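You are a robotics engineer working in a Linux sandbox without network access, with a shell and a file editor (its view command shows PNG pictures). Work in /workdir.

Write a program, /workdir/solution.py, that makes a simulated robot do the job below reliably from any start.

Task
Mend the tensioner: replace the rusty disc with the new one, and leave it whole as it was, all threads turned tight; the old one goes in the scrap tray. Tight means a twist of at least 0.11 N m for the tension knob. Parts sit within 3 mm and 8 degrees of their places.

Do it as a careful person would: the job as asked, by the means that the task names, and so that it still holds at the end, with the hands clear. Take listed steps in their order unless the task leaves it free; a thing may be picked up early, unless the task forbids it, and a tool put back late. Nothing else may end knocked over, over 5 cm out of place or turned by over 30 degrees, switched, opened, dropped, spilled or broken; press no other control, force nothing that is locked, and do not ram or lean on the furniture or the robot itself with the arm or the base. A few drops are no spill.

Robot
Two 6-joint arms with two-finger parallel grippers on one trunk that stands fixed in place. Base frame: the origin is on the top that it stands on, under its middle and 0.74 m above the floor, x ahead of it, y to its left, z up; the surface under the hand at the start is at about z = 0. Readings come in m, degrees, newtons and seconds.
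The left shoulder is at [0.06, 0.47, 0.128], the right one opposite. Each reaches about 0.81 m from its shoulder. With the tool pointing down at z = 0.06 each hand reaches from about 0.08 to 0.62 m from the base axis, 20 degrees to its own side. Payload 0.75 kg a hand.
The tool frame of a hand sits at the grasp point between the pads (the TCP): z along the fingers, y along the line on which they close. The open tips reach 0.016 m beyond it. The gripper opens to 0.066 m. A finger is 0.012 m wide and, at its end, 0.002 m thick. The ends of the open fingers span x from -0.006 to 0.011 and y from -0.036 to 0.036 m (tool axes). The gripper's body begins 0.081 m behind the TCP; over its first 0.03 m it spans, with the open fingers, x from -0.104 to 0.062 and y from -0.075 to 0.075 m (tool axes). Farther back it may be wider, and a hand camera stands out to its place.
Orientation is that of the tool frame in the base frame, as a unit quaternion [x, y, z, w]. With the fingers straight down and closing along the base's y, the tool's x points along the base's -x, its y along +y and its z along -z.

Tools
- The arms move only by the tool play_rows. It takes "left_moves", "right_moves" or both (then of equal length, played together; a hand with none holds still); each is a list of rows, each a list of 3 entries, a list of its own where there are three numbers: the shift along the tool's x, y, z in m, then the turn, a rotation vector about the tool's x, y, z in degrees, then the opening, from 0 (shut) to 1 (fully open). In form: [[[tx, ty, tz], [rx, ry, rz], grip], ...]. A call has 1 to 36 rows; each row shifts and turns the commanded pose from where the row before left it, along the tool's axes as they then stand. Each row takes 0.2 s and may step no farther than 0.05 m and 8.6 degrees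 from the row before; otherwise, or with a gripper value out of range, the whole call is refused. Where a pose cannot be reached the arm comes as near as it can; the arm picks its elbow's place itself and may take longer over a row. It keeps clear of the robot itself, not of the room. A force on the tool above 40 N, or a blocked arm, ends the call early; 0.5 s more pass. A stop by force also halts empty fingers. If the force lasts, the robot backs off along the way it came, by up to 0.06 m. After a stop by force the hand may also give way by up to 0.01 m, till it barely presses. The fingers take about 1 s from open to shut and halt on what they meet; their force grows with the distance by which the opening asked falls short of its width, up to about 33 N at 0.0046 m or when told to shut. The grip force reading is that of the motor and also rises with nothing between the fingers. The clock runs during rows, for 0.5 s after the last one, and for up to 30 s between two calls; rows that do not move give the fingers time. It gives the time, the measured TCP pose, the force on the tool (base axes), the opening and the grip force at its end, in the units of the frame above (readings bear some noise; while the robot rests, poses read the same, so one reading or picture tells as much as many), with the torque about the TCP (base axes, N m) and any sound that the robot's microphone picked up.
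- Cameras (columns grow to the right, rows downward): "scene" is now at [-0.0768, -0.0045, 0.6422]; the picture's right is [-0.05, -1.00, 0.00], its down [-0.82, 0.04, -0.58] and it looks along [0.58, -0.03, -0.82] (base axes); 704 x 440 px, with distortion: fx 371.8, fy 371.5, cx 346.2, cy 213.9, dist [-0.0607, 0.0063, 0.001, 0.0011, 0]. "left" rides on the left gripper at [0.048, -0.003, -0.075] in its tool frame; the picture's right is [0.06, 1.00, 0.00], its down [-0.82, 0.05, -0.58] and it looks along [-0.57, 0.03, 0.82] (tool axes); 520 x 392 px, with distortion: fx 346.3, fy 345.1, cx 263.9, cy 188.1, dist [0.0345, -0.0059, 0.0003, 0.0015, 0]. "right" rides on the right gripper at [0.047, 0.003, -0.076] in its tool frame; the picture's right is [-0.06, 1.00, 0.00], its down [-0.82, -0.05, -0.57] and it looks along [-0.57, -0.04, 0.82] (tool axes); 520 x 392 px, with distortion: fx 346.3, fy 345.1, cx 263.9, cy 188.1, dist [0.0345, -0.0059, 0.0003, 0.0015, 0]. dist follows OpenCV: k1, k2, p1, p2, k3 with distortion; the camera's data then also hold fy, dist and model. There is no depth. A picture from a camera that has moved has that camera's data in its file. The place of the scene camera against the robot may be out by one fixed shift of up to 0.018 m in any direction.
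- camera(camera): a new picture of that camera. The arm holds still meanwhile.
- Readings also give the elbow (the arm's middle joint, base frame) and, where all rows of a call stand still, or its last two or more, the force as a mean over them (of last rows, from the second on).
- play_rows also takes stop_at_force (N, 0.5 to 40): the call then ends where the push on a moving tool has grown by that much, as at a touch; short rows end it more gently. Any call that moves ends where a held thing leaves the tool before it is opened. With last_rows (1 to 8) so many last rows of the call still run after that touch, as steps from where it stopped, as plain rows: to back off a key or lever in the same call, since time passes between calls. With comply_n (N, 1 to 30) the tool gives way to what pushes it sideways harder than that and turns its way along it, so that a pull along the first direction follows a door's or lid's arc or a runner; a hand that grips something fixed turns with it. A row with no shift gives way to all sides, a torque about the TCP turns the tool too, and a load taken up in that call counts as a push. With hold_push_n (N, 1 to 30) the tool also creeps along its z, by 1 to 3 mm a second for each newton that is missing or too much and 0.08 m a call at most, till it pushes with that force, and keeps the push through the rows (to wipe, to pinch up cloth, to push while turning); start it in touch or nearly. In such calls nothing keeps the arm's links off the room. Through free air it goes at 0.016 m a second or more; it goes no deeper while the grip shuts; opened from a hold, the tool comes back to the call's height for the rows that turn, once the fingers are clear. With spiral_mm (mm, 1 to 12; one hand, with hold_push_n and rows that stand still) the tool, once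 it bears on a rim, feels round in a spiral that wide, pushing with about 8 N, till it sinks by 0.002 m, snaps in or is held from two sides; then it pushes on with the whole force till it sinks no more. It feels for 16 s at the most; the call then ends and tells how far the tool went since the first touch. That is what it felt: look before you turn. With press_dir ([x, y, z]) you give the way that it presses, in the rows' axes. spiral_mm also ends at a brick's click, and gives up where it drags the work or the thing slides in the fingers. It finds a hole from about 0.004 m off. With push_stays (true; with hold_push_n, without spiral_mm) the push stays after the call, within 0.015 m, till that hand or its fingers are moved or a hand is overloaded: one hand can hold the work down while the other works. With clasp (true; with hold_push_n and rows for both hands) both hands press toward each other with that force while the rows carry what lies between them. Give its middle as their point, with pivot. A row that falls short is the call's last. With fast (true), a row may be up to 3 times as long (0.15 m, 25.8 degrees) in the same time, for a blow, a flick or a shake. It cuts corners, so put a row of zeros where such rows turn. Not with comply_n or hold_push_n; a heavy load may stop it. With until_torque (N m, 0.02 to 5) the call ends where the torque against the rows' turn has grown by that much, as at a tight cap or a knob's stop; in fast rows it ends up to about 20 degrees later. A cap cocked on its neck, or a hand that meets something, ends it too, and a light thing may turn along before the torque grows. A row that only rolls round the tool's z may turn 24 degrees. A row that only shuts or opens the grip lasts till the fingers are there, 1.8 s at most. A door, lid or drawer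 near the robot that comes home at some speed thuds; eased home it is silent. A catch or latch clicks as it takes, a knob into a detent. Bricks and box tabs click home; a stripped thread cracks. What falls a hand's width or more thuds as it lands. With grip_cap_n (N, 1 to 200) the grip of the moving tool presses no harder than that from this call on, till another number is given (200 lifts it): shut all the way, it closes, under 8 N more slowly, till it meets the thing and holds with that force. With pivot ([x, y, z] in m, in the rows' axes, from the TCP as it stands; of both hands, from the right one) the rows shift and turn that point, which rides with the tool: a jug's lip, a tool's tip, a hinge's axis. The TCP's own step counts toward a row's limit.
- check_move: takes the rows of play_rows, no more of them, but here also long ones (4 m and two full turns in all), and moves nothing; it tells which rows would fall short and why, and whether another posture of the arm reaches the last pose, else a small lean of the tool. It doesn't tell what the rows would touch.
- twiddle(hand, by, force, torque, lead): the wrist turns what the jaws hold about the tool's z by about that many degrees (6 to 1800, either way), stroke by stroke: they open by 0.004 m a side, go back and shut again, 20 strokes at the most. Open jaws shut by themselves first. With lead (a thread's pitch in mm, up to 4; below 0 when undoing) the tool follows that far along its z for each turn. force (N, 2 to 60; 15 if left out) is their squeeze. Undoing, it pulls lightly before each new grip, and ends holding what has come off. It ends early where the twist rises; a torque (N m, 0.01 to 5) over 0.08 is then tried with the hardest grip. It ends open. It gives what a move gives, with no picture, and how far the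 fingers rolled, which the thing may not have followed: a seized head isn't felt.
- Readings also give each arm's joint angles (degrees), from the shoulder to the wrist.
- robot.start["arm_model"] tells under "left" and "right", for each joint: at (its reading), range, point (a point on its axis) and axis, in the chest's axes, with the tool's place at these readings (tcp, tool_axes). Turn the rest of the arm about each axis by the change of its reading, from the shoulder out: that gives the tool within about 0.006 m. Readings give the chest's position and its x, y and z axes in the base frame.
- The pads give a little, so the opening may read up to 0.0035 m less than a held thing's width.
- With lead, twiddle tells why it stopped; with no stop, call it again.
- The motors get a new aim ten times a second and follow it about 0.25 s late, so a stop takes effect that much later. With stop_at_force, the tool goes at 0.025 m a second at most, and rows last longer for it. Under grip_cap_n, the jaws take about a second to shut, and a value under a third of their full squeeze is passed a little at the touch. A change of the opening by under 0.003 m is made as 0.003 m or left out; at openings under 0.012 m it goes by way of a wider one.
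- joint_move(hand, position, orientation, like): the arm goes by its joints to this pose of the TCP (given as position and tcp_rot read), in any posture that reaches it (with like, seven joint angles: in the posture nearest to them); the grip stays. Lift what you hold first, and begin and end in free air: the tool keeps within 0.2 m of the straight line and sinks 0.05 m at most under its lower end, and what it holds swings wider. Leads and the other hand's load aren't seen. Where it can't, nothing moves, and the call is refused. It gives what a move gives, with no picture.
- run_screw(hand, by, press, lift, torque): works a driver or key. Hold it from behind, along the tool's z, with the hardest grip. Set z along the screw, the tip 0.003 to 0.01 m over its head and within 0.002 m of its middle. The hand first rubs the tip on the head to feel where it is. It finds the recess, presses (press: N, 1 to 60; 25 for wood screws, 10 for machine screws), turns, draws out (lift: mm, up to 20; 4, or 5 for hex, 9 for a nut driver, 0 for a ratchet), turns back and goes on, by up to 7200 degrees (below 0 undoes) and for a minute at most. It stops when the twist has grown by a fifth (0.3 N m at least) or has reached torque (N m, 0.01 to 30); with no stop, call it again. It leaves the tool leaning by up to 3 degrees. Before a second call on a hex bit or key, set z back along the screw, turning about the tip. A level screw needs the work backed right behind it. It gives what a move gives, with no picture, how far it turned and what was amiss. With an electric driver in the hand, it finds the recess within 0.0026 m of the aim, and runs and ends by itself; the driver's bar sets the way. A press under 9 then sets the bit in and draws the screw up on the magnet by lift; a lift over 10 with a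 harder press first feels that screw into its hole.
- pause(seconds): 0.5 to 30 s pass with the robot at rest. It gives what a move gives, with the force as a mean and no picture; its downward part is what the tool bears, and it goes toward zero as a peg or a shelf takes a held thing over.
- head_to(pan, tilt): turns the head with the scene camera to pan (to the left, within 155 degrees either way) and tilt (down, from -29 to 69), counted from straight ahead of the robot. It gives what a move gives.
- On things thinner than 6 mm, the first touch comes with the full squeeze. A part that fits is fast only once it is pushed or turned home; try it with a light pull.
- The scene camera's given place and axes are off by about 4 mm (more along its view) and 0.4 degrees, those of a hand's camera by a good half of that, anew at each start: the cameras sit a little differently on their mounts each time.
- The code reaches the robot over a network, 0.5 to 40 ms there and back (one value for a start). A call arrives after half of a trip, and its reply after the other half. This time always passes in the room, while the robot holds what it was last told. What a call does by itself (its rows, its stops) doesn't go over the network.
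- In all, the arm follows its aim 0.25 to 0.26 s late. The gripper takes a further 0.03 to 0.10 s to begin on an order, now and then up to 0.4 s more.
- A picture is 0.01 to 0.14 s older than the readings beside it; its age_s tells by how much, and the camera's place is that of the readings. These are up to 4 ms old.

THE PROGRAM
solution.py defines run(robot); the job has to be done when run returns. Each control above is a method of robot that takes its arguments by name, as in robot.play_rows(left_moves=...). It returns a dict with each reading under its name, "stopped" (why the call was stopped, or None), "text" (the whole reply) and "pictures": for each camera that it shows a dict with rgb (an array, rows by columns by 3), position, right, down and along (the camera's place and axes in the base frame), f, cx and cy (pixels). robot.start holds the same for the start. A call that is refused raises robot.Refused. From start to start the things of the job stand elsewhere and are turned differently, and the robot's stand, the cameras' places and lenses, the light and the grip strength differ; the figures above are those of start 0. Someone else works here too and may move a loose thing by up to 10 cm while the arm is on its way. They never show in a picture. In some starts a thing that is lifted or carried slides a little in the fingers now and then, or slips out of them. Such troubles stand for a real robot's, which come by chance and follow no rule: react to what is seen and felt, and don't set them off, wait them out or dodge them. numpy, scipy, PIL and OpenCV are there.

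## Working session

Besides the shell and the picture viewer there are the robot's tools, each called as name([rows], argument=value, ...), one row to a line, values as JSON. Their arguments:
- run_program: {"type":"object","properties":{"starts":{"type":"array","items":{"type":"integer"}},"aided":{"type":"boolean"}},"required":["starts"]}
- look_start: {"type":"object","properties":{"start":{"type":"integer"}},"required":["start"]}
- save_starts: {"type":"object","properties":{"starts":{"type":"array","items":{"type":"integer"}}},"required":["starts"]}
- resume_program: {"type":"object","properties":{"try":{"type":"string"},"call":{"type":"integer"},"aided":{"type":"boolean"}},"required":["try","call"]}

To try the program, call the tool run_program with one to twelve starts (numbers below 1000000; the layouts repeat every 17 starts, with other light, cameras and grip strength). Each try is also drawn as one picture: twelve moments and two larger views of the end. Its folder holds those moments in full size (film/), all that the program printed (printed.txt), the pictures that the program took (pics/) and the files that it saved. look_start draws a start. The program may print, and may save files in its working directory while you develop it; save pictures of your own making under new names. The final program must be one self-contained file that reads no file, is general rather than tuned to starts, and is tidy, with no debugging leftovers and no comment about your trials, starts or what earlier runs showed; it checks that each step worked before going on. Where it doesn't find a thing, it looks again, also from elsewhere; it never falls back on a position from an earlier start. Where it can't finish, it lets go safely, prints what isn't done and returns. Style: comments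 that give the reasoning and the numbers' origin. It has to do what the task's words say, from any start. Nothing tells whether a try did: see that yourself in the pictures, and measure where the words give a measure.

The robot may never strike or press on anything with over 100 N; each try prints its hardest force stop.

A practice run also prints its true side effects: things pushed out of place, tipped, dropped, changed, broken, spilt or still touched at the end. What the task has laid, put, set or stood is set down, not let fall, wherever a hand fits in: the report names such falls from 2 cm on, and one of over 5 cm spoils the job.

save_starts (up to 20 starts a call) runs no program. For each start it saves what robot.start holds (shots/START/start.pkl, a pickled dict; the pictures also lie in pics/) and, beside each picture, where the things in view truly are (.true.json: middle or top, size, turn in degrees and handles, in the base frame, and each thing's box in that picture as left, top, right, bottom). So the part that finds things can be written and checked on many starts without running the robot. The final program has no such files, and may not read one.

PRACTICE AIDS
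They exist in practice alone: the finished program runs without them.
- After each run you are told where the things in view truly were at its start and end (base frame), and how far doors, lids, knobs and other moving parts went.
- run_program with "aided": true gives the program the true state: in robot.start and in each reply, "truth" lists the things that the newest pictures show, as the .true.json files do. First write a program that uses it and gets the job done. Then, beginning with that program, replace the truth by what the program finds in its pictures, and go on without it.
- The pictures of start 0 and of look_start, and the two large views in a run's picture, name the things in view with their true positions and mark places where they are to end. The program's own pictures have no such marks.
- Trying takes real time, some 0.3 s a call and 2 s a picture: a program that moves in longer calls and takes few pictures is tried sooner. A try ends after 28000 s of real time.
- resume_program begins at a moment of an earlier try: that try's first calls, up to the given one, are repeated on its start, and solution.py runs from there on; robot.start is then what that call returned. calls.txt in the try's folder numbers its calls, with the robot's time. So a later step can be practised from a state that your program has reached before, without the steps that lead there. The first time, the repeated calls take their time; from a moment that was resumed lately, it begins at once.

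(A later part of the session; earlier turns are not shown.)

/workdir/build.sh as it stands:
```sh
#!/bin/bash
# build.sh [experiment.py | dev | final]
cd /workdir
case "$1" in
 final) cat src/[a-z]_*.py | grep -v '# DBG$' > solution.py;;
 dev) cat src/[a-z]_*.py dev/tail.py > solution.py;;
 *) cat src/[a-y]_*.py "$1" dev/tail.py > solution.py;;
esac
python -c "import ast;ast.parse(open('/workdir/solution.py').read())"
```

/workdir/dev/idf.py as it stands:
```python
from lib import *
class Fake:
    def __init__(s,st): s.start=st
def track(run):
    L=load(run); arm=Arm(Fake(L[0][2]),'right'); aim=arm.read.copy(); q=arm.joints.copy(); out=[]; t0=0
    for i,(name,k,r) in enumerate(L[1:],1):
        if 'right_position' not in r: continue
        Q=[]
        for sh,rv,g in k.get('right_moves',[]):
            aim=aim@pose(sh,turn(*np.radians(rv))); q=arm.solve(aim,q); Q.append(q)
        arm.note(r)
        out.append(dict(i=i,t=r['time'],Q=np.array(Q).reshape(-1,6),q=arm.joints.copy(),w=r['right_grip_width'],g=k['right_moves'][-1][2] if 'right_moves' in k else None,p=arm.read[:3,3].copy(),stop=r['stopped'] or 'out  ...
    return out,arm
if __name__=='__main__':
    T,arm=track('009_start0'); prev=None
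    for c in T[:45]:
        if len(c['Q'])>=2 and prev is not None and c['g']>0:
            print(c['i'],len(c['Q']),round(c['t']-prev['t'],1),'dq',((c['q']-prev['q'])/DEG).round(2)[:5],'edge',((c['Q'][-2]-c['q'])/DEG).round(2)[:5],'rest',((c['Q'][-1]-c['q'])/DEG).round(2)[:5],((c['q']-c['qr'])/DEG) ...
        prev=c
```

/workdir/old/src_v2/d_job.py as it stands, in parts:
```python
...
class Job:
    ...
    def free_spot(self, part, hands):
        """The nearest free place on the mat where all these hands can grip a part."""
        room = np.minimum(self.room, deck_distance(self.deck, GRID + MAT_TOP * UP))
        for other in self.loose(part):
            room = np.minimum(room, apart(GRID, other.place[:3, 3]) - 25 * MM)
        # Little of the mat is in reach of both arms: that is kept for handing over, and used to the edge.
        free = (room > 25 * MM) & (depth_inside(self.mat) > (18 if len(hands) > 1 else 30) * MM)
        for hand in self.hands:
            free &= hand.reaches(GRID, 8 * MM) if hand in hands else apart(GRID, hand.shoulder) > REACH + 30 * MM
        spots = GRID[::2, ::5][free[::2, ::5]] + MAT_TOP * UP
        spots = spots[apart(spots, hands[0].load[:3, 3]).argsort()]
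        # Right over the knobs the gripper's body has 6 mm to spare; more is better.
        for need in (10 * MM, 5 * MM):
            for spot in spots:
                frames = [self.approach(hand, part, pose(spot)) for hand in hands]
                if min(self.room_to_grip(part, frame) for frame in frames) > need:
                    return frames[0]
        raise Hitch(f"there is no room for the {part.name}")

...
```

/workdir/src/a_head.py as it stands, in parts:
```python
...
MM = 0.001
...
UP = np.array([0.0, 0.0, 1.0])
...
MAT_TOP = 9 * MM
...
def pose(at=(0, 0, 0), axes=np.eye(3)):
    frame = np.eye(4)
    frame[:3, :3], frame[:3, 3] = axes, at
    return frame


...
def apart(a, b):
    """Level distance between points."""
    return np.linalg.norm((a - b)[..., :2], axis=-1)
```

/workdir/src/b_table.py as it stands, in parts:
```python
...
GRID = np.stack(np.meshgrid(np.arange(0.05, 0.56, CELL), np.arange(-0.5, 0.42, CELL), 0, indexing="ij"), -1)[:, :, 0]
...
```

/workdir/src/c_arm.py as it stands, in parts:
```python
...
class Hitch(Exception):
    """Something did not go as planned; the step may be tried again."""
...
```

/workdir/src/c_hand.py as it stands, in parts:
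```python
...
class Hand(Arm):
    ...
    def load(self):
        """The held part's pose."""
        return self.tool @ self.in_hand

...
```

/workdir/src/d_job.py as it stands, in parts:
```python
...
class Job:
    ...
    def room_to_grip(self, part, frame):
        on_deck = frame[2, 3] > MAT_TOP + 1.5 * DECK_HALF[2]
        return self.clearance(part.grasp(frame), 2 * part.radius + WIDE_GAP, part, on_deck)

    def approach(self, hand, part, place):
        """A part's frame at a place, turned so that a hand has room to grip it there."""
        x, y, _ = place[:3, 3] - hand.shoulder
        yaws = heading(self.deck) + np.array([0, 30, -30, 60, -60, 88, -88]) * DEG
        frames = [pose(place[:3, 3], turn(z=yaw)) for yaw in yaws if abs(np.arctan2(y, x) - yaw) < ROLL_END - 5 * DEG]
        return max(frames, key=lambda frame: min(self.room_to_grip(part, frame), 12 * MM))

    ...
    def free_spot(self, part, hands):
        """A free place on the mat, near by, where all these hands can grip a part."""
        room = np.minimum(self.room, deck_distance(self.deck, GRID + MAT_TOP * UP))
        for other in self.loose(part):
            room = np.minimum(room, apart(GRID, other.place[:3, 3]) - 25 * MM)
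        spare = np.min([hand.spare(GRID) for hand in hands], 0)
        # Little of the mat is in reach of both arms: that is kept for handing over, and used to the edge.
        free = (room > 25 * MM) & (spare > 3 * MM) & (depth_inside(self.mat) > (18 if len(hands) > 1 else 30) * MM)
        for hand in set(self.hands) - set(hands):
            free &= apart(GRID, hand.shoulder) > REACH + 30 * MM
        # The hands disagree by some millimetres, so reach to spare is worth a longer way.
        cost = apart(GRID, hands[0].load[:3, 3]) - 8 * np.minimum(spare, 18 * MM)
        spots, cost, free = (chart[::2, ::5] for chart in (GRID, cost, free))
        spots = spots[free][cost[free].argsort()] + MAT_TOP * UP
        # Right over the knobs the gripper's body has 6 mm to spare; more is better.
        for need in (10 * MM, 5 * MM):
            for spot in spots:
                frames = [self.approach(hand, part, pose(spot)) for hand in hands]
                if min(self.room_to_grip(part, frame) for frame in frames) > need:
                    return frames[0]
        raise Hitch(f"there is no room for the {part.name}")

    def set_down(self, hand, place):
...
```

```bash
cd /workdir; python - <<'EOF'
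p='src/d_job.py'; s=open(p).read()
old=s[s.index("        # The hands disagree by some millimetres, so reach to spare is worth a longer way."):s.index("        raise Hitch(f\"there is no room for the {part.name}\")")]
new='''        cost = apart(GRID, hands[0].load[:3, 3]) - 8 * np.minimum(spare, 18 * MM)
        spots, cost, free, spare = (chart[::2, ::5] for chart in (GRID, cost, free, spare))
        # The hands disagree by some millimetres, so reach to spare comes first. Then room:
        # right over the knobs the gripper's body has just 6 mm.
        for reach, need in itertools.product((10 * MM, 3 * MM), (10 * MM, 5 * MM)):
            good = free & (spare > reach)
            for spot in spots[good][cost[good].argsort()] + MAT_TOP * UP:
                frames = [self.approach(hand, part, pose(spot)) for hand in hands]
                if min(self.room_to_grip(part, frame) for frame in frames) > need:
                    return frames[0]
'''
s=s.replace(old,new).replace("free = (room > 25 * MM) & (spare > 3 * MM) & (depth_inside","free = (room > 25 * MM) & (depth_inside")
open(p,'w').write(s)
EOF
./build.sh dev; time python /tmp/t1.py
```

```text
0 deck [ 0.322 -0.048] tilt 0.0 new room 15 yaw 0 | kno 0 @[ 0.254 -0.1  ] r10 s93 | spr 0 @[ 0.254 -0.15 ] r11 s117 | rus 88 @[ 0.218 -0.04 ] r13 s18 | tray 0 room 16
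1 deck [ 0.268 -0.095] tilt 0.0 new room 14 yaw 30 | kno 0 @[ 0.202 -0.12 ] r10 s57 | spr 0 @[ 0.202 -0.17 ] r11 s86 | rus 0 @[0.202 0.   ] r6 s15 | tray 0 room 15
2 deck [ 0.256 -0.081] tilt 0.0 new room 15 yaw 30 | kno 0 @[ 0.19 -0.12] r10 s47 | spr 0 @[ 0.19 -0.17] r11 s77 | rus -88 @[0.354 0.   ] r10 s10 | tray 0 room 16
3 deck [ 0.319 -0.035] tilt 0.0 new room 64 yaw -1 | kno -1 @[ 0.25 -0.1 ] r10 s90 | spr -1 @[ 0.25 -0.15] r11 s114 | rus 87 @[ 0.218 -0.04 ] r10 s18 | tray 87 room 14
4 deck [ 0.225 -0.029] tilt 0.0 new room 20 yaw 0 | kno -88 @[ 0.31 -0.09] r10 s110 | spr 0 @[ 0.158 -0.12 ] r11 s20 | rus -88 @[0.326 0.   ] r12 s25 | tray 88 room 15
5 deck [ 0.202 -0.034] tilt 5.5 new room 36 yaw -3 | kno -91 @[ 0.302 -0.15 ] r12 s153 | spr -63 @[ 0.11 -0.17] r12 s24 | rus -91 @[0.306 0.01 ] r8 s26 | tray 85 room 4
6 deck [ 0.271 -0.044] tilt 0.0 new room 13 yaw 30 | kno 0 @[ 0.202 -0.11 ] r10 s52 | spr 88 @[ 0.362 -0.06 ] r11 s56 | rus 0 @[0.202 0.   ] r6 s15 | tray 0 room 16
7 deck [ 0.272 -0.096] tilt 8.4 new room 2 yaw 63 | kno -85 @[ 0.186 -0.13 ] r10 s49 | spr -85 @[ 0.19 -0.18] r10 s84 | rus 33 @[0.21 0.07] r8 s4 | tray 3 room 15
8 deck [ 0.32  -0.035] tilt 4.5 new room 68 yaw 0 | kno 88 @[ 0.418 -0.11 ] r11 s57 | spr 88 @[ 0.426 -0.06 ] r12 s15 | rus 88 @[ 0.214 -0.03 ] r13 s18 | tray 88 room 13
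9 deck [ 0.259 -0.087] tilt 0.0 new room 16 yaw -0 | kno -0 @[ 0.19 -0.12] r10 s47 | spr -0 @[ 0.19 -0.17] r11 s77 | rus -88 @[0.362 0.   ] r12 s6 | tray -0 room 15
10 deck [ 0.222 -0.042] tilt 0.0 new room 31 yaw -0 | kno -0 @[ 0.154 -0.12 ] r10 s17 | spr 88 @[ 0.314 -0.07 ] r11 s91 | rus 88 @[ 0.318 -0.01 ] r8 s20 | tray -0 room 15
11 deck [ 0.22  -0.026] tilt 0.0 new room 45 yaw 0 | kno 88 @[ 0.306 -0.09 ] r10 s112 | spr 0 @[ 0.154 -0.14 ] r11 s30 | rus 88 @[ 0.31 -0.01] r6 s24 | tray 0 room 15
12 deck [ 0.326 -0.042] tilt 0.0 new room 42 yaw -0 | kno -0 @[ 0.258 -0.1  ] r10 s97 | spr -0 @[ 0.258 -0.15 ] r11 s120 | rus -88 @[ 0.226 -0.05 ] r10 s19 | tray -0 room 15
13 deck [ 0.301 -0.085] tilt 4.1 new room 74 yaw -1 | kno 87 @[ 0.402 -0.11 ] r11 s68 | spr 87 @[ 0.398 -0.17 ] r10 s113 | rus 87 @[0.202 0.   ] r10 s15 | tray 87 room 12
14 deck [ 0.208 -0.044] tilt 0.0 new room 27 yaw -0 | kno 88 @[ 0.294 -0.11 ] r10 s128 | spr -0 @[ 0.13 -0.15] r11 s20 | rus 88 @[ 0.31 -0.01] r13 s24 | tray 88 room 14
15 deck [ 0.26  -0.093] tilt 0.0 new room 11 yaw 60 | kno 0 @[ 0.194 -0.12 ] r10 s50 | spr 0 @[ 0.194 -0.17 ] r11 s80 | rus -60 @[0.218 0.06 ] r6 s12 | tray 0 room 15
16 deck [ 0.317 -0.074] tilt 0.0 new room 21 yaw 0 | kno 0 @[ 0.25 -0.1 ] r10 s90 | spr 0 @[ 0.25 -0.15] r11 s114 | rus 88 @[ 0.214 -0.03 ] r13 s18 | tray 0 room 15
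real	0m23.964s
user	0m23.357s
sys	0m0.986s
```

run_program(starts=[200,204,205,206,207,208,209,210,211,212,213,219], aided=true)

```text
start 200: the program ran to its end; ended at 466 s after 276 calls; force stops 0; side effects: none; picture: runs/018_start200/film.png
truly, at the start (base frame, m): tensioner deck middle [0.315, -0.09, 0.06], turned -90.0 degrees; disc middle [0.315, 0.0, 0.069], turned -90.0 degrees; disc middle [0.315, -0.001, 0.073], turned -90.0 degrees; spring cup middle [0.315, -0.001, 0.078], turned -90.0 degrees; tension spring middle [0.315, -0.002, 0.087], turned -90.0 degrees; disc middle [0.315, -0.06, 0.064], turned -90.0 degrees; disc middle [0.315, -0.061, 0.068], turned -90.0 degrees; spring cup middle [0.315, -0.061, 0.073], turned -90.0 degrees; disc middle [0.315, -0.12, 0.059], turned -90.0 degrees; new disc middle [0.269, -0.343, 0.021], turned 89.0 degrees; spring cup middle [0.315, -0.12, 0.069], turned -90.0 degrees; disc middle [0.315, -0.181, 0.055], turned -90.0 degrees; disc middle [0.315, -0.181, 0.059], turned -90.0 degrees; spring cup middle [0.315, -0.181, 0.064], turned -90.0 degrees; tension knob middle [0.315, -0.003, 0.106], turned -90.0 degrees; tension knob middle [0.315, -0.063, 0.101], turned -90.0 degrees
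truly, at the end (base frame, m): tensioner deck middle [0.319, -0.09, 0.06], turned -93.0 degrees; disc middle [0.323, -0.001, 0.069], turned -93.0 degrees; disc middle [0.323, -0.001, 0.073], turned -93.0 degrees; spring cup middle [0.323, -0.002, 0.078], turned -93.0 degrees; disc middle [0.321, -0.061, 0.064], turned -93.0 degrees; disc middle [0.321, -0.061, 0.068], turned -93.0 degrees; spring cup middle [0.321, -0.061, 0.073], turned -93.0 degrees; disc middle [0.318, -0.12, 0.059], turned -92.0 degrees; new disc middle [0.318, -0.121, 0.063], turned 86.0 degrees; spring cup middle [0.318, -0.122, 0.069], turned -93.0 degrees; disc middle [0.315, -0.181, 0.055], turned -93.0 degrees; disc middle [0.315, -0.181, 0.059], turned -93.0 degrees; spring cup middle [0.315, -0.181, 0.064], turned -93.0 degrees; tension spring middle [0.315, -0.182, 0.072], turned -93.0 degrees; tension knob middle [0.323, -0.004, 0.106], turned -92.0 degrees; tension knob middle [0.321, -0.064, 0.101], turned -92.0 degrees
Done.
calls 277 real 1368

start 204: the program ran to its end; ended at 469 s after 293 calls; force stops 0; side effects: none; picture: runs/018_start204/film.png
truly, at the start (base frame, m): tensioner deck middle [0.315, -0.04, 0.051], turned -90.0 degrees; disc middle [0.315, 0.05, 0.053], turned -90.0 degrees; disc middle [0.315, 0.05, 0.057], turned -90.0 degrees; spring cup middle [0.315, 0.05, 0.062], turned -90.0 degrees; tension spring middle [0.315, 0.05, 0.071], turned -90.0 degrees; disc middle [0.315, -0.01, 0.053], turned -90.0 degrees; disc middle [0.315, -0.01, 0.057], turned -90.0 degrees; spring cup middle [0.315, -0.01, 0.062], turned -90.0 degrees; tension spring middle [0.315, -0.01, 0.071], turned -90.0 degrees; disc middle [0.315, -0.07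, 0.053], turned -90.0 degrees; new disc middle [0.256, -0.211, 0.021], turned 89.0 degrees; spring cup middle [0.315, -0.07, 0.062], turned -90.0 degrees; tension spring middle [0.315, -0.07, 0.071], turned -90.0 degrees; disc middle [0.315, -0.13, 0.053], turned -90.0 degrees; disc middle [0.315, -0.13, 0.057], turned -90.0 degrees; spring cup middle [0.315, -0.13, 0.062], turned -90.0 degrees
truly, at the end (base frame, m): tensioner deck middle [0.315, -0.04, 0.051], turned -90.0 degrees; disc middle [0.315, 0.05, 0.053], turned -90.0 degrees; disc middle [0.315, 0.05, 0.057], turned -90.0 degrees; spring cup middle [0.315, 0.05, 0.062], turned -90.0 degrees; disc middle [0.315, -0.01, 0.053], turned -90.0 degrees; disc middle [0.315, -0.01, 0.057], turned -90.0 degrees; spring cup middle [0.315, -0.01, 0.062], turned -90.0 degrees; disc middle [0.315, -0.07, 0.053], turned -92.0 degrees; new disc middle [0.315, -0.07, 0.057], turned 88.0 degrees; spring cup middle [0.315, -0.069, 0.062], turned 97.0 degrees; disc middle [0.315, -0.13, 0.053], turned -90.0 degrees; disc middle [0.315, -0.13, 0.057], turned -90.0 degrees; spring cup middle [0.315, -0.13, 0.062], turned -90.0 degrees; tension knob middle [0.315, 0.05, 0.09], turned -90.0 degrees; tension knob middle [0.315, -0.01, 0.09], turned -90.0 degrees; tension knob middle [0.315, -0.07, 0.09], turned -161.0 degrees
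Hitch: the knob is not where it was.
Done.
calls 294 real 1353

start 205: the program ran to its end; ended at 400 s after 256 calls; force stops 0; side effects: none; picture: runs/018_start205/film.png
truly, at the start (base frame, m): tensioner deck middle [0.265, -0.09, 0.051], turned -90.0 degrees; disc middle [0.265, 0.0, 0.053], turned -90.0 degrees; disc middle [0.265, 0.0, 0.057], turned -90.0 degrees; spring cup middle [0.265, 0.0, 0.062], turned -90.0 degrees; disc middle [0.265, -0.06, 0.053], turned -90.0 degrees; disc middle [0.265, -0.06, 0.057], turned -90.0 degrees; spring cup middle [0.265, -0.06, 0.062], turned -90.0 degrees; new disc middle [0.227, -0.264, 0.021], turned 93.0 degrees; spring cup middle [0.265, -0.12, 0.062], turned -90.0 degrees; disc middle [0.265, -0.18, 0.057], turned -90.0 degrees; spring cup middle [0.265, -0.18, 0.062], turned -90.0 degrees; tension knob middle [0.265, 0.0, 0.09], turned -90.0 degrees; tension knob middle [0.265, -0.06, 0.09], turned -90.0 degrees; tension knob middle [0.265, -0.12, 0.09], turned -90.0 degrees; tension knob middle [0.265, -0.18, 0.09], turned -90.0 degrees; rusty disc middle [0.265, -0.12, 0.057], turned -90.0 degrees
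truly, at the end (base frame, m): tensioner deck middle [0.265, -0.09, 0.051], turned -90.0 degrees; disc middle [0.265, 0.0, 0.057], turned -90.0 degrees; spring cup middle [0.265, 0.0, 0.062], turned -90.0 degrees; disc middle [0.265, -0.06, 0.057], turned -90.0 degrees; spring cup middle [0.265, -0.06, 0.062], turned -90.0 degrees; new disc middle [0.265, -0.12, 0.057], turned 93.0 degrees; spring cup middle [0.265, -0.12, 0.062], turned -90.0 degrees; disc middle [0.265, -0.18, 0.053], turned -90.0 degrees; disc middle [0.265, -0.18, 0.057], turned -90.0 degrees; spring cup middle [0.265, -0.18, 0.062], turned -90.0 degrees; tension knob middle [0.265, 0.0, 0.09], turned -90.0 degrees; tension knob middle [0.265, -0.06, 0.09], turned -90.0 degrees; tension knob middle [0.265, -0.12, 0.09], turned -178.0 degrees; tension knob middle [0.265, -0.18, 0.09], turned -90.0 degrees; rusty disc middle [0.235, 0.155, 0.015], turned -90.0 degrees; scrap tray top [0.236, 0.153, 0.013], turned -87.0 degrees
Done.
calls 257 real 1259

start 206: the program ran to its end; ended at 450 s after 294 calls; force stops 0; side effects: none; picture: runs/018_start206/film.png
truly, at the start (base frame, m): tensioner deck middle [0.265, -0.09, 0.051], turned -90.0 degrees; disc middle [0.265, 0.0, 0.053], turned -90.0 degrees; disc middle [0.265, 0.0, 0.057], turned -90.0 degrees; spring cup middle [0.265, 0.0, 0.062], turned -90.0 degrees; disc middle [0.265, -0.06, 0.053], turned -90.0 degrees; disc middle [0.265, -0.06, 0.057], turned -90.0 degrees; spring cup middle [0.265, -0.06, 0.062], turned -90.0 degrees; disc middle [0.265, -0.12, 0.053], turned -90.0 degrees; new disc middle [0.217, -0.256, 0.021], turned 89.0 degrees; spring cup middle [0.265, -0.12, 0.062], turned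 -90.0 degrees; disc middle [0.265, -0.18, 0.053], turned -90.0 degrees; disc middle [0.265, -0.18, 0.057], turned -90.0 degrees; spring cup middle [0.265, -0.18, 0.062], turned -90.0 degrees; tension knob middle [0.265, 0.0, 0.09], turned -90.0 degrees; tension knob middle [0.265, -0.06, 0.09], turned -90.0 degrees; tension knob middle [0.265, -0.12, 0.09], turned -90.0 degrees
truly, at the end (base frame, m): tensioner deck middle [0.265, -0.09, 0.051], turned -90.0 degrees; disc middle [0.265, 0.0, 0.053], turned -90.0 degrees; disc middle [0.265, 0.0, 0.057], turned -90.0 degrees; spring cup middle [0.265, 0.0, 0.062], turned -90.0 degrees; disc middle [0.265, -0.06, 0.053], turned -90.0 degrees; disc middle [0.265, -0.06, 0.057], turned -90.0 degrees; spring cup middle [0.265, -0.06, 0.062], turned -90.0 degrees; disc middle [0.265, -0.12, 0.053], turned -85.0 degrees; new disc middle [0.265, -0.12, 0.057], turned 60.0 degrees; spring cup middle [0.266, -0.12, 0.062], turned -90.0 degrees; disc middle [0.265, -0.18, 0.053], turned -90.0 degrees; disc middle [0.265, -0.18, 0.057], turned -90.0 degrees; spring cup middle [0.265, -0.18, 0.062], turned -90.0 degrees; tension spring middle [0.265, -0.18, 0.071], turned -90.0 degrees; tension knob middle [0.265, 0.0, 0.09], turned -90.0 degrees; tension knob middle [0.265, -0.06, 0.09], turned -90.0 degrees
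Done.
calls 295 real 1357

start 207: the program ran to its end; ended at 447 s after 288 calls; force stops 0; side effects: none; picture: runs/018_start207/film.png
truly, at the start (base frame, m): tensioner deck middle [0.315, -0.04, 0.051], turned -90.0 degrees; disc middle [0.315, 0.05, 0.053], turned -90.0 degrees; disc middle [0.315, 0.05, 0.057], turned -90.0 degrees; spring cup middle [0.315, 0.05, 0.062], turned -90.0 degrees; tension spring middle [0.315, 0.05, 0.071], turned -90.0 degrees; disc middle [0.315, -0.01, 0.053], turned -90.0 degrees; disc middle [0.315, -0.01, 0.057], turned -90.0 degrees; spring cup middle [0.315, -0.01, 0.062], turned -90.0 degrees; tension spring middle [0.315, -0.01, 0.071], turned -90.0 degrees; disc middle [0.315, -0.07, 0.053], turned -90.0 degrees; new disc middle [0.257, -0.28, 0.021], turned 90.0 degrees; spring cup middle [0.315, -0.07, 0.062], turned -90.0 degrees; tension spring middle [0.315, -0.07, 0.071], turned -90.0 degrees; disc middle [0.315, -0.13, 0.053], turned -90.0 degrees; disc middle [0.315, -0.13, 0.057], turned -90.0 degrees; spring cup middle [0.315, -0.13, 0.062], turned -90.0 degrees
truly, at the end (base frame, m): tensioner deck middle [0.315, -0.041, 0.051], turned -90.0 degrees; disc middle [0.315, 0.049, 0.053], turned -90.0 degrees; disc middle [0.315, 0.049, 0.057], turned -90.0 degrees; spring cup middle [0.315, 0.049, 0.062], turned -90.0 degrees; disc middle [0.315, -0.011, 0.053], turned -90.0 degrees; disc middle [0.315, -0.011, 0.057], turned -90.0 degrees; spring cup middle [0.315, -0.011, 0.062], turned -90.0 degrees; disc middle [0.314, -0.07, 0.053], turned -91.0 degrees; new disc middle [0.314, -0.07, 0.057], turned 90.0 degrees; spring cup middle [0.314, -0.07, 0.062], turned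 -90.0 degrees; disc middle [0.314, -0.131, 0.053], turned -90.0 degrees; disc middle [0.314, -0.131, 0.057], turned -90.0 degrees; spring cup middle [0.314, -0.131, 0.062], turned -90.0 degrees; tension knob middle [0.315, 0.049, 0.09], turned -90.0 degrees; tension knob middle [0.315, -0.011, 0.09], turned -90.0 degrees; tension knob middle [0.315, -0.071, 0.09], turned -175.0 degrees
Done.
calls 289 real 1410

start 208: the program ran to its end; ended at 535 s after 324 calls; force stops 0; side effects: none; picture: runs/018_start208/film.png
truly, at the start (base frame, m): tensioner deck middle [0.215, -0.04, 0.051], turned -90.0 degrees; disc middle [0.215, 0.05, 0.057], turned -90.0 degrees; spring cup middle [0.215, 0.05, 0.062], turned -90.0 degrees; disc middle [0.215, -0.01, 0.057], turned -90.0 degrees; spring cup middle [0.215, -0.01, 0.062], turned -90.0 degrees; new disc middle [0.176, -0.23, 0.021], turned 90.0 degrees; spring cup middle [0.215, -0.07, 0.062], turned -90.0 degrees; disc middle [0.215, -0.13, 0.057], turned -90.0 degrees; spring cup middle [0.215, -0.13, 0.062], turned -90.0 degrees; tension knob middle [0.215, 0.05, 0.09], turned -90.0 degrees; tension knob middle [0.215, -0.01, 0.09], turned -90.0 degrees; tension knob middle [0.215, -0.07, 0.09], turned -90.0 degrees; tension knob middle [0.215, -0.13, 0.09], turned -90.0 degrees; rusty disc middle [0.215, -0.07, 0.057], turned -90.0 degrees; scrap tray top [0.193, 0.147, 0.013], turned -167.0 degrees; scrap tray middle [0.193, 0.147, 0.019], turned -167.0 degrees
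truly, at the end (base frame, m): tensioner deck middle [0.215, -0.04, 0.051], turned -90.0 degrees; disc middle [0.215, 0.05, 0.057], turned -90.0 degrees; spring cup middle [0.215, 0.05, 0.062], turned -90.0 degrees; disc middle [0.215, -0.01, 0.057], turned -90.0 degrees; spring cup middle [0.215, -0.01, 0.062], turned -90.0 degrees; new disc middle [0.214, -0.07, 0.057], turned 89.0 degrees; spring cup middle [0.215, -0.07, 0.062], turned -91.0 degrees; disc middle [0.214, -0.13, 0.057], turned -90.0 degrees; spring cup middle [0.214, -0.13, 0.062], turned -90.0 degrees; tension knob middle [0.215, 0.05, 0.09], turned -90.0 degrees; tension knob middle [0.215, -0.01, 0.09], turned -90.0 degrees; tension knob middle [0.214, -0.07, 0.09], turned 15.0 degrees; tension knob middle [0.214, -0.13, 0.09], turned -90.0 degrees; rusty disc middle [0.193, 0.147, 0.015], turned 15.0 degrees; scrap tray top [0.193, 0.147, 0.013], turned -166.0 degrees; yellow t-shirt middle [0.359, 0.465, 0.036], its own corners (two of the hem, then the upper outer ends) [[0.355, 0.544, 0.005], [0.363, 0.472, 0.005], [0.261, 0.416, 0.005], [0.436, 0.52, 0.005]], the middle of its top edge [0.336, 0.381, 0.009], 21% lying open
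Hitch: the rusty disc slipped.
Hitch: the knob is not where it was.
Done.
calls 325 real 1550

start 209: the program ran to its end; ended at 512 s after 299 calls; force stops 0; side effects: none; picture: runs/018_start209/film.png
truly, at the start (base frame, m): tensioner deck middle [0.216, -0.039, 0.061], turned -93.0 degrees; disc middle [0.22, 0.051, 0.07], turned -93.0 degrees; disc middle [0.22, 0.051, 0.074], turned -93.0 degrees; spring cup middle [0.22, 0.05, 0.08], turned -93.0 degrees; tension spring middle [0.221, 0.049, 0.088], turned -93.0 degrees; disc middle [0.218, -0.009, 0.066], turned -93.0 degrees; disc middle [0.218, -0.01, 0.07], turned -93.0 degrees; spring cup middle [0.218, -0.01, 0.075], turned -93.0 degrees; disc middle [0.215, -0.068, 0.061], turned -92.0 degrees; new disc middle [0.156, -0.253, 0.021], turned 88.0 degrees; spring cup middle [0.215, -0.069, 0.07], turned -92.0 degrees; disc middle [0.212, -0.128, 0.056], turned -94.0 degrees; disc middle [0.212, -0.129, 0.06], turned -94.0 degrees; spring cup middle [0.212, -0.129, 0.065], turned -94.0 degrees; tension knob middle [0.222, 0.048, 0.108], turned -93.0 degrees; tension knob middle [0.219, -0.012, 0.103], turned -93.0 degrees
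truly, at the end (base frame, m): tensioner deck middle [0.219, -0.038, 0.061], turned -94.0 degrees; disc middle [0.225, 0.052, 0.07], turned -94.0 degrees; disc middle [0.225, 0.052, 0.074], turned -94.0 degrees; spring cup middle [0.225, 0.051, 0.08], turned -94.0 degrees; disc middle [0.221, -0.008, 0.066], turned -95.0 degrees; disc middle [0.221, -0.009, 0.07], turned -95.0 degrees; spring cup middle [0.221, -0.009, 0.075], turned -95.0 degrees; disc middle [0.217, -0.068, 0.061], turned -95.0 degrees; new disc middle [0.217, -0.068, 0.065], turned 87.0 degrees; spring cup middle [0.217, -0.069, 0.07], turned -94.0 degrees; disc middle [0.212, -0.127, 0.056], turned -96.0 degrees; disc middle [0.213, -0.127, 0.06], turned -96.0 degrees; spring cup middle [0.213, -0.128, 0.066], turned -96.0 degrees; tension knob middle [0.227, 0.049, 0.108], turned -94.0 degrees; tension knob middle [0.223, -0.011, 0.103], turned -94.0 degrees; tension knob middle [0.219, -0.071, 0.098], turned -49.0 degrees
Hitch: the knob is not where it was.
Done.
calls 300 real 1597

start 210: the program ran to its end; ended at 447 s after 287 calls; force stops 0; side effects: none; picture: runs/018_start210/film.png
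truly, at the start (base frame, m): tensioner deck middle [0.265, -0.04, 0.051], turned -90.0 degrees; disc middle [0.265, 0.05, 0.053], turned -90.0 degrees; disc middle [0.265, 0.05, 0.057], turned -90.0 degrees; spring cup middle [0.265, 0.05, 0.062], turned -90.0 degrees; tension spring middle [0.265, 0.05, 0.071], turned -90.0 degrees; disc middle [0.265, -0.01, 0.053], turned -90.0 degrees; disc middle [0.265, -0.01, 0.057], turned -90.0 degrees; spring cup middle [0.265, -0.01, 0.062], turned -90.0 degrees; tension spring middle [0.265, -0.01, 0.071], turned -90.0 degrees; disc middle [0.265, -0.07, 0.053], turned -90.0 degrees; new disc middle [0.213, -0.182, 0.021], turned 89.0 degrees; spring cup middle [0.265, -0.07, 0.062], turned -90.0 degrees; tension spring middle [0.265, -0.07, 0.071], turned -90.0 degrees; disc middle [0.265, -0.13, 0.053], turned -90.0 degrees; disc middle [0.265, -0.13, 0.057], turned -90.0 degrees; spring cup middle [0.265, -0.13, 0.062], turned -90.0 degrees
truly, at the end (base frame, m): tensioner deck middle [0.265, -0.04, 0.051], turned -90.0 degrees; disc middle [0.265, 0.05, 0.057], turned -90.0 degrees; spring cup middle [0.265, 0.05, 0.062], turned -90.0 degrees; disc middle [0.265, -0.01, 0.057], turned -90.0 degrees; spring cup middle [0.265, -0.01, 0.062], turned -90.0 degrees; new disc middle [0.265, -0.071, 0.057], turned 59.0 degrees; spring cup middle [0.266, -0.071, 0.062], turned 94.0 degrees; disc middle [0.265, -0.13, 0.057], turned -90.0 degrees; spring cup middle [0.265, -0.13, 0.062], turned -90.0 degrees; tension knob middle [0.265, 0.05, 0.09], turned -90.0 degrees; tension knob middle [0.265, -0.01, 0.09], turned -90.0 degrees; tension knob middle [0.265, -0.07, 0.09], turned -163.0 degrees; tension knob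 middle [0.265, -0.13, 0.09], turned -90.0 degrees; rusty disc middle [0.253, 0.241, 0.015], turned -92.0 degrees; scrap tray top [0.252, 0.241, 0.013], turned -91.0 degrees; yellow t-shirt middle [0.409, 0.465, 0.036], its own corners (two of the hem, then the upper outer ends) [[0.405, 0.544, 0.005], [0.413, 0.472, 0.005], [0.311, 0.416, 0.005], [0.486, 0.52, 0.005]], the middle of its top edge [0.386, 0.381, 0.009], 21% lying open
Done.
calls 288 real 1341

start 211: the program ran to its end; ended at 519 s after 332 calls; force stops 0; side effects: none; picture: runs/018_start211/film.png
truly, at the start (base frame, m): tensioner deck middle [0.274, -0.092, 0.055], turned -86.0 degrees; disc middle [0.269, -0.002, 0.062], turned -86.0 degrees; spring cup middle [0.27, -0.002, 0.067], turned -86.0 degrees; disc middle [0.273, -0.062, 0.062], turned -86.0 degrees; spring cup middle [0.274, -0.062, 0.067], turned -86.0 degrees; disc middle [0.277, -0.122, 0.058], turned -86.0 degrees; new disc middle [0.235, -0.222, 0.023], turned 87.0 degrees; spring cup middle [0.278, -0.122, 0.067], turned -86.0 degrees; disc middle [0.28, -0.182, 0.058], turned -86.0 degrees; disc middle [0.281, -0.182, 0.062], turned -86.0 degrees; spring cup middle [0.282, -0.182, 0.067], turned -86.0 degrees; tension knob middle [0.274, -0.002, 0.095], turned -86.0 degrees; tension knob middle [0.278, -0.062, 0.095], turned -86.0 degrees; tension knob middle [0.282, -0.122, 0.095], turned -86.0 degrees; tension knob middle [0.286, -0.182, 0.095], turned -86.0 degrees; rusty disc middle [0.277, -0.122, 0.061], turned -86.0 degrees
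truly, at the end (base frame, m): tensioner deck middle [0.281, -0.068, 0.051], turned -81.0 degrees; disc middle [0.267, 0.021, 0.057], turned -81.0 degrees; spring cup middle [0.267, 0.021, 0.062], turned -81.0 degrees; disc middle [0.277, -0.038, 0.057], turned -81.0 degrees; spring cup middle [0.277, -0.038, 0.062], turned -81.0 degrees; new disc middle [0.286, -0.098, 0.057], turned 83.0 degrees; spring cup middle [0.287, -0.097, 0.062], turned -81.0 degrees; disc middle [0.296, -0.157, 0.053], turned -81.0 degrees; disc middle [0.296, -0.157, 0.057], turned -81.0 degrees; spring cup middle [0.296, -0.157, 0.062], turned -81.0 degrees; tension spring middle [0.296, -0.157, 0.071], turned -81.0 degrees; tension knob middle [0.267, 0.021, 0.09], turned -81.0 degrees; tension knob middle [0.277, -0.038, 0.09], turned -81.0 degrees; tension knob middle [0.286, -0.097, 0.09], turned -142.0 degrees; tension knob middle [0.296, -0.157, 0.09], turned -81.0 degrees; rusty disc middle [0.256, 0.202, 0.015], turned -79.0 degrees
Hitch: the new disc sticks on the post.
Done.
calls 333 real 1606

start 212: the program ran to its end; ended at 579 s after 344 calls; force stops 0; side effects: tension rusty was dropped, not set down; picture: runs/018_start212/film.png
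truly, at the start (base frame, m): tensioner deck middle [0.315, -0.041, 0.059], turned -90.0 degrees; disc middle [0.315, 0.049, 0.068], turned -90.0 degrees; disc middle [0.315, 0.048, 0.072], turned -90.0 degrees; spring cup middle [0.315, 0.048, 0.078], turned -90.0 degrees; tension spring middle [0.315, 0.047, 0.086], turned -90.0 degrees; disc middle [0.315, -0.011, 0.064], turned -90.0 degrees; disc middle [0.315, -0.011, 0.068], turned -90.0 degrees; spring cup middle [0.315, -0.012, 0.073], turned -90.0 degrees; tension spring middle [0.315, -0.012, 0.082], turned -90.0 degrees; disc middle [0.315, -0.071, 0.059], turned -90.0 degrees; new disc middle [0.277, -0.289, 0.021], turned 90.0 degrees; spring cup middle [0.315, -0.072, 0.069], turned -90.0 degrees; tension spring middle [0.315, -0.072, 0.077], turned -90.0 degrees; disc middle [0.315, -0.13, 0.055], turned -90.0 degrees; disc middle [0.315, -0.131, 0.059], turned -90.0 degrees; spring cup middle [0.315, -0.131, 0.064], turned -90.0 degrees
truly, at the end (base frame, m): tensioner deck middle [0.316, -0.042, 0.059], turned -91.0 degrees; disc middle [0.318, 0.048, 0.068], turned -91.0 degrees; disc middle [0.318, 0.048, 0.072], turned -91.0 degrees; spring cup middle [0.318, 0.047, 0.078], turned -91.0 degrees; disc middle [0.317, -0.012, 0.064], turned -91.0 degrees; disc middle [0.317, -0.012, 0.068], turned -91.0 degrees; spring cup middle [0.317, -0.012, 0.073], turned -91.0 degrees; disc middle [0.316, -0.072, 0.059], turned -91.0 degrees; new disc middle [0.316, -0.072, 0.063], turned 90.0 degrees; spring cup middle [0.316, -0.073, 0.069], turned -91.0 degrees; disc middle [0.315, -0.131, 0.055], turned -91.0 degrees; disc middle [0.315, -0.131, 0.059], turned -91.0 degrees; spring cup middle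 [0.315, -0.132, 0.064], turned -91.0 degrees; tension knob middle [0.318, 0.045, 0.106], turned -91.0 degrees; tension knob middle [0.317, -0.015, 0.101], turned -91.0 degrees; tension knob middle [0.316, -0.075, 0.096], turned -137.0 degrees
Hitch: the rusty disc slipped.
Hitch: the rusty disc lies too close to something.
Hitch: the rusty disc lies too close to something.
Hitch: the rusty disc lies too close to something.
Hitch: the rusty disc lies too close to something.
Hitch: the rusty disc lies too close to something.
Not done: put the rusty disc in the tray.
calls 345 real 1580

start 213: the program ran to its end; ended at 486 s after 323 calls; force stops 0; side effects: none; picture: runs/018_start213/film.png
truly, at the start (base frame, m): tensioner deck middle [0.265, -0.09, 0.051], turned -90.0 degrees; disc middle [0.265, 0.0, 0.053], turned -90.0 degrees; disc middle [0.265, 0.0, 0.057], turned -90.0 degrees; spring cup middle [0.265, 0.0, 0.062], turned -90.0 degrees; disc middle [0.265, -0.06, 0.057], turned -90.0 degrees; spring cup middle [0.265, -0.06, 0.062], turned -90.0 degrees; disc middle [0.265, -0.12, 0.053], turned -90.0 degrees; new disc middle [0.184, -0.271, 0.021], turned 85.0 degrees; spring cup middle [0.265, -0.12, 0.062], turned -90.0 degrees; disc middle [0.265, -0.18, 0.053], turned -90.0 degrees; disc middle [0.265, -0.18, 0.057], turned -90.0 degrees; spring cup middle [0.265, -0.18, 0.062], turned -90.0 degrees; tension knob middle [0.265, 0.0, 0.09], turned -90.0 degrees; tension knob middle [0.265, -0.06, 0.09], turned -90.0 degrees; tension knob middle [0.265, -0.12, 0.09], turned -90.0 degrees; tension knob middle [0.265, -0.18, 0.09], turned -90.0 degrees
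truly, at the end (base frame, m): tensioner deck middle [0.266, -0.089, 0.051], turned -90.0 degrees; disc middle [0.266, 0.001, 0.057], turned -90.0 degrees; spring cup middle [0.266, 0.001, 0.062], turned -90.0 degrees; disc middle [0.266, -0.059, 0.057], turned -90.0 degrees; spring cup middle [0.266, -0.059, 0.062], turned -90.0 degrees; disc middle [0.266, -0.119, 0.053], turned -75.0 degrees; new disc middle [0.266, -0.119, 0.057], turned 84.0 degrees; spring cup middle [0.265, -0.119, 0.062], turned -89.0 degrees; disc middle [0.266, -0.179, 0.053], turned -90.0 degrees; disc middle [0.266, -0.179, 0.057], turned -90.0 degrees; spring cup middle [0.266, -0.179, 0.062], turned -90.0 degrees; tension knob middle [0.266, 0.001, 0.09], turned -90.0 degrees; tension knob middle [0.266, -0.059, 0.09], turned -90.0 degrees; tension knob middle [0.266, -0.119, 0.09], turned -167.0 degrees; tension knob middle [0.266, -0.179, 0.09], turned -90.0 degrees; rusty disc middle [0.251, 0.149, 0.015], turned -71.0 degrees
Hitch: the two discs do not part.
Done.
calls 324 real 1526

start 219: the program ran to its end; ended at 463 s after 296 calls; force stops 0; side effects: none; picture: runs/018_start219/film.png
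truly, at the start (base frame, m): tensioner deck middle [0.265, -0.09, 0.051], turned -90.0 degrees; disc middle [0.265, 0.0, 0.057], turned -90.0 degrees; spring cup middle [0.265, 0.0, 0.062], turned -90.0 degrees; disc middle [0.265, -0.06, 0.053], turned -90.0 degrees; disc middle [0.265, -0.06, 0.057], turned -90.0 degrees; spring cup middle [0.265, -0.06, 0.062], turned -90.0 degrees; disc middle [0.265, -0.12, 0.053], turned -90.0 degrees; new disc middle [0.227, -0.234, 0.021], turned 91.0 degrees; spring cup middle [0.265, -0.12, 0.062], turned -90.0 degrees; disc middle [0.265, -0.18, 0.057], turned -90.0 degrees; spring cup middle [0.265, -0.18, 0.062], turned -90.0 degrees; tension knob middle [0.265, 0.0, 0.09], turned -90.0 degrees; tension knob middle [0.265, -0.06, 0.09], turned -90.0 degrees; tension knob middle [0.265, -0.12, 0.09], turned -90.0 degrees; tension knob middle [0.265, -0.18, 0.09], turned -90.0 degrees; rusty disc middle [0.265, -0.12, 0.057], turned -90.0 degrees
truly, at the end (base frame, m): tensioner deck middle [0.264, -0.091, 0.051], turned -90.0 degrees; disc middle [0.265, -0.001, 0.057], turned -90.0 degrees; spring cup middle [0.265, -0.001, 0.062], turned -90.0 degrees; disc middle [0.265, -0.061, 0.057], turned -90.0 degrees; spring cup middle [0.265, -0.061, 0.062], turned -90.0 degrees; disc middle [0.264, -0.121, 0.053], turned -89.0 degrees; new disc middle [0.265, -0.121, 0.057], turned 35.0 degrees; spring cup middle [0.265, -0.121, 0.062], turned -92.0 degrees; disc middle [0.264, -0.181, 0.053], turned -90.0 degrees; disc middle [0.264, -0.181, 0.057], turned -90.0 degrees; spring cup middle [0.264, -0.181, 0.062], turned -90.0 degrees; tension spring middle [0.264, -0.181, 0.071], turned -90.0 degrees; tension knob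 middle [0.265, -0.001, 0.09], turned -90.0 degrees; tension knob middle [0.265, -0.061, 0.09], turned -90.0 degrees; tension knob middle [0.264, -0.121, 0.09], turned 173.0 degrees; tension knob middle [0.264, -0.181, 0.09], turned -90.0 degrees
Done.
calls 297 real 1417
```

```bash
cd /workdir/runs; for s in 204 208 209; do echo "== $s"; grep -v "       move" 018_start$s/dbg.txt | grep -B8 -A14 "HITCH the knob is not"; done
```

```text
== 204
161   deck [0.23 0.25 0.05] [-0.    0.    0.35] 41 0.38 [nan 1.  0.9]
161   in hand [ 3.47  0.08 20.13] [ 3.05  0.14 20.17] 18 0.49
163   probe spring cup 6.856
166   seated spring cup 35.6632 36.0
169   spring 2.2342548
169 === step 7 278.0
169   fetch knob right [0.246, -0.1001, 0.0094] -0.3858 0.0106
171   seen knob 9.3679 [0. 0. 0.] 0 0.0
171 HITCH the knob is not where it was
176   skew right [-0.42 -1.48 -1.28] [ 0.    0.   -1.97] [ 0.26 -0.85  0.29] [0. 0. 0. 0.]
178   skew right [-0.34 -1.36 -1.12] [ 0.    0.   -2.21] [ 0.04 -1.01  0.24] [0. 0. 0. 0.]
180   survey [0.3153, -0.0433, 0.009] [0.0, 0.0, -0.5638] new [0.2556, -0.2139, 0.0186]
182       spot [ 0.23 -0.05  0.02] 0.6479585
184   seen knob 9.1642 [ 8.55 -1.61  0.16] 41 0.85
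184   fetch knob right [0.2386, -0.0476, 0.0092] -0.5638 0.0103
186   seen knob 9.4032 [-0.03  0.47  0.24] 40 0.83
188   seen knob 9.6182 [ 0.03 -0.2   0.21] 32 0.67
190   seen knob 9.8725 [0.18 0.16 0.25] 24 0.5
195   grip knob 311.8 [-0.17  0.12 -0.07] w 0.0261 F [ 0.5  1.3 -0.7]
197   in hand [ 0.22  0.   18.92] [ 0.4  -0.   18.51] 17 0.49
199   deck [ 0.19  0.99 -0.07] [ 0.   -0.   -0.52] 28 0.28 [nan  1.  1.]
199   in hand [ 0.4  -0.   18.51] [ 0.24 -0.02 18.93] 19 0.54
204 !! play_rows 325.4 ["stopped in row 9 (right hand): the force on the tool changed by as much as was asked; the commanded pose now lies on the row's line, as far along as t"]
== 208
184   deck [-0.36  0.04  0.12] [-0.   -0.   -0.07] 75 0.48 [nan  1.  1.]
184   in hand [ 4.08  0.   19.79] [ 3.63  0.06 19.81] 11 0.3
189   probe spring cup 9.1542
195   seated spring cup 36.4547 36.0
198   spring 2.7609859
198 === step 7 330.5
198   fetch knob right [0.2955, -0.0999, 0.0092] 87.4094 0.0099
200   seen knob 9.1591 [0. 0. 0.] 0 0.0
200 HITCH the knob is not where it was
206   skew right [-2.26 -1.    0.8 ] [ 0.    0.   -2.79] [-0.72 -0.36  1.13] [0. 0. 0. 0.]
208   skew right [-2.42 -0.92  0.91] [ 0.    0.   -2.74] [-0.23 -0.2  -0.05] [0. 0. 0. 0.]
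210   skew right [-2.23 -1.02  1.16] [ 0.   0.  -2.1] [-0.18 -0.15 -0.65] [0. 0. 0. 0.]
210   survey [0.2091, -0.035, 0.009] [0.0, 0.0, -0.1463] new [0.1718, -0.2242, 0.0195]
212       spot [ 0.3  -0.15  0.02] 0.8367338
214   seen knob 9.1607 [ 4.39 -0.98  0.16] 44 0.92
214   fetch knob right [0.3084, -0.155, 0.0092] 87.8537 0.0148
216   seen knob 9.3369 [-0.23 -0.28  0.18] 37 0.77
218   seen knob 9.5324 [-0.43 -0.64  0.2 ] 28 0.58
220   seen knob 9.7027 [ 0.   -0.24  0.17] 19 0.4
226   grip knob 372.3 [-0.58 -2.54 -0.15] w 0.026 F [ 0.6 -0.1 -0.7]
228   in hand [ 2.64  0.   18.99] [ 2.67 -0.04 18.94] 21 0.64
230   deck [0.16 0.25 0.09] [-0.  -0.  -0.5] 65 0.46 [nan 1.  0.9]
230   in hand [ 2.67 -0.04 18.94] [ 2.42 -0.03 19.3 ] 10 0.3
== 209
179   in hand [ 3.23  0.02 19.15] [ 3.17  0.1  19.2 ] 8 0.23
181   probe spring cup 7.7105
184   seated spring cup 36.5721 36.0
187   spring 2.5808375
187 === step 7 326.2
187   fetch knob right [0.3187, -0.0992, 0.0121] -89.7711 0.0107
189   seen knob 12.2606 [-0.21  1.37  0.14] 42 0.88
191   seen knob 12.2606 [0. 0. 0.] 0 0.0
191 HITCH the knob is not where it was
196   skew right [ 2.28  1.21 -1.65] [0.   0.   3.67] [-0.7   1.02 -0.53] [0. 0. 0. 0.]
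198   skew right [ 2.23  1.09 -1.62] [0.   0.   3.82] [-0.88  0.88 -0.15] [0. 0. 0. 0.]
200   skew right [ 2.23  0.98 -1.99] [0.   0.   3.42] [-0.53  0.31  0.4 ] [0. 0. 0. 0.]
200   survey [0.2187, -0.0377, 0.021] [ 5.02  2.32 -2.3 ] new [0.1604, -0.2582, 0.0214]
202       spot [ 0.33 -0.01  0.02] 0.82652974
204   seen knob 9.1442 [-2.4  -0.96  0.14] 34 0.71
204   fetch knob right [0.3276, -0.013, 0.0091] -90.4116 0.007
206   seen knob 9.4688 [ 0.29 -0.23  0.32] 27 0.56
208   seen knob 9.9828 [ 0.14 -0.69  0.51] 22 0.46
210   seen knob 10.4242 [-0.68 -0.13  0.44] 21 0.44
213   grip knob 368.6 [ 0.14  0.19 -0.15] w 0.025 F [1.4 2.4 0.6]
215   in hand [ 0.2  0.  19. ] [-0.24 -0.   18.8 ] 16 0.47
217   deck [-1.07 -0.94  0.04] [ 0.09 -0.    0.52] 62 0.43 [nan  1.  1.]
217   in hand [-0.24 -0.   18.8 ] [-0.87 -0.03 19.08] 16 0.47
```

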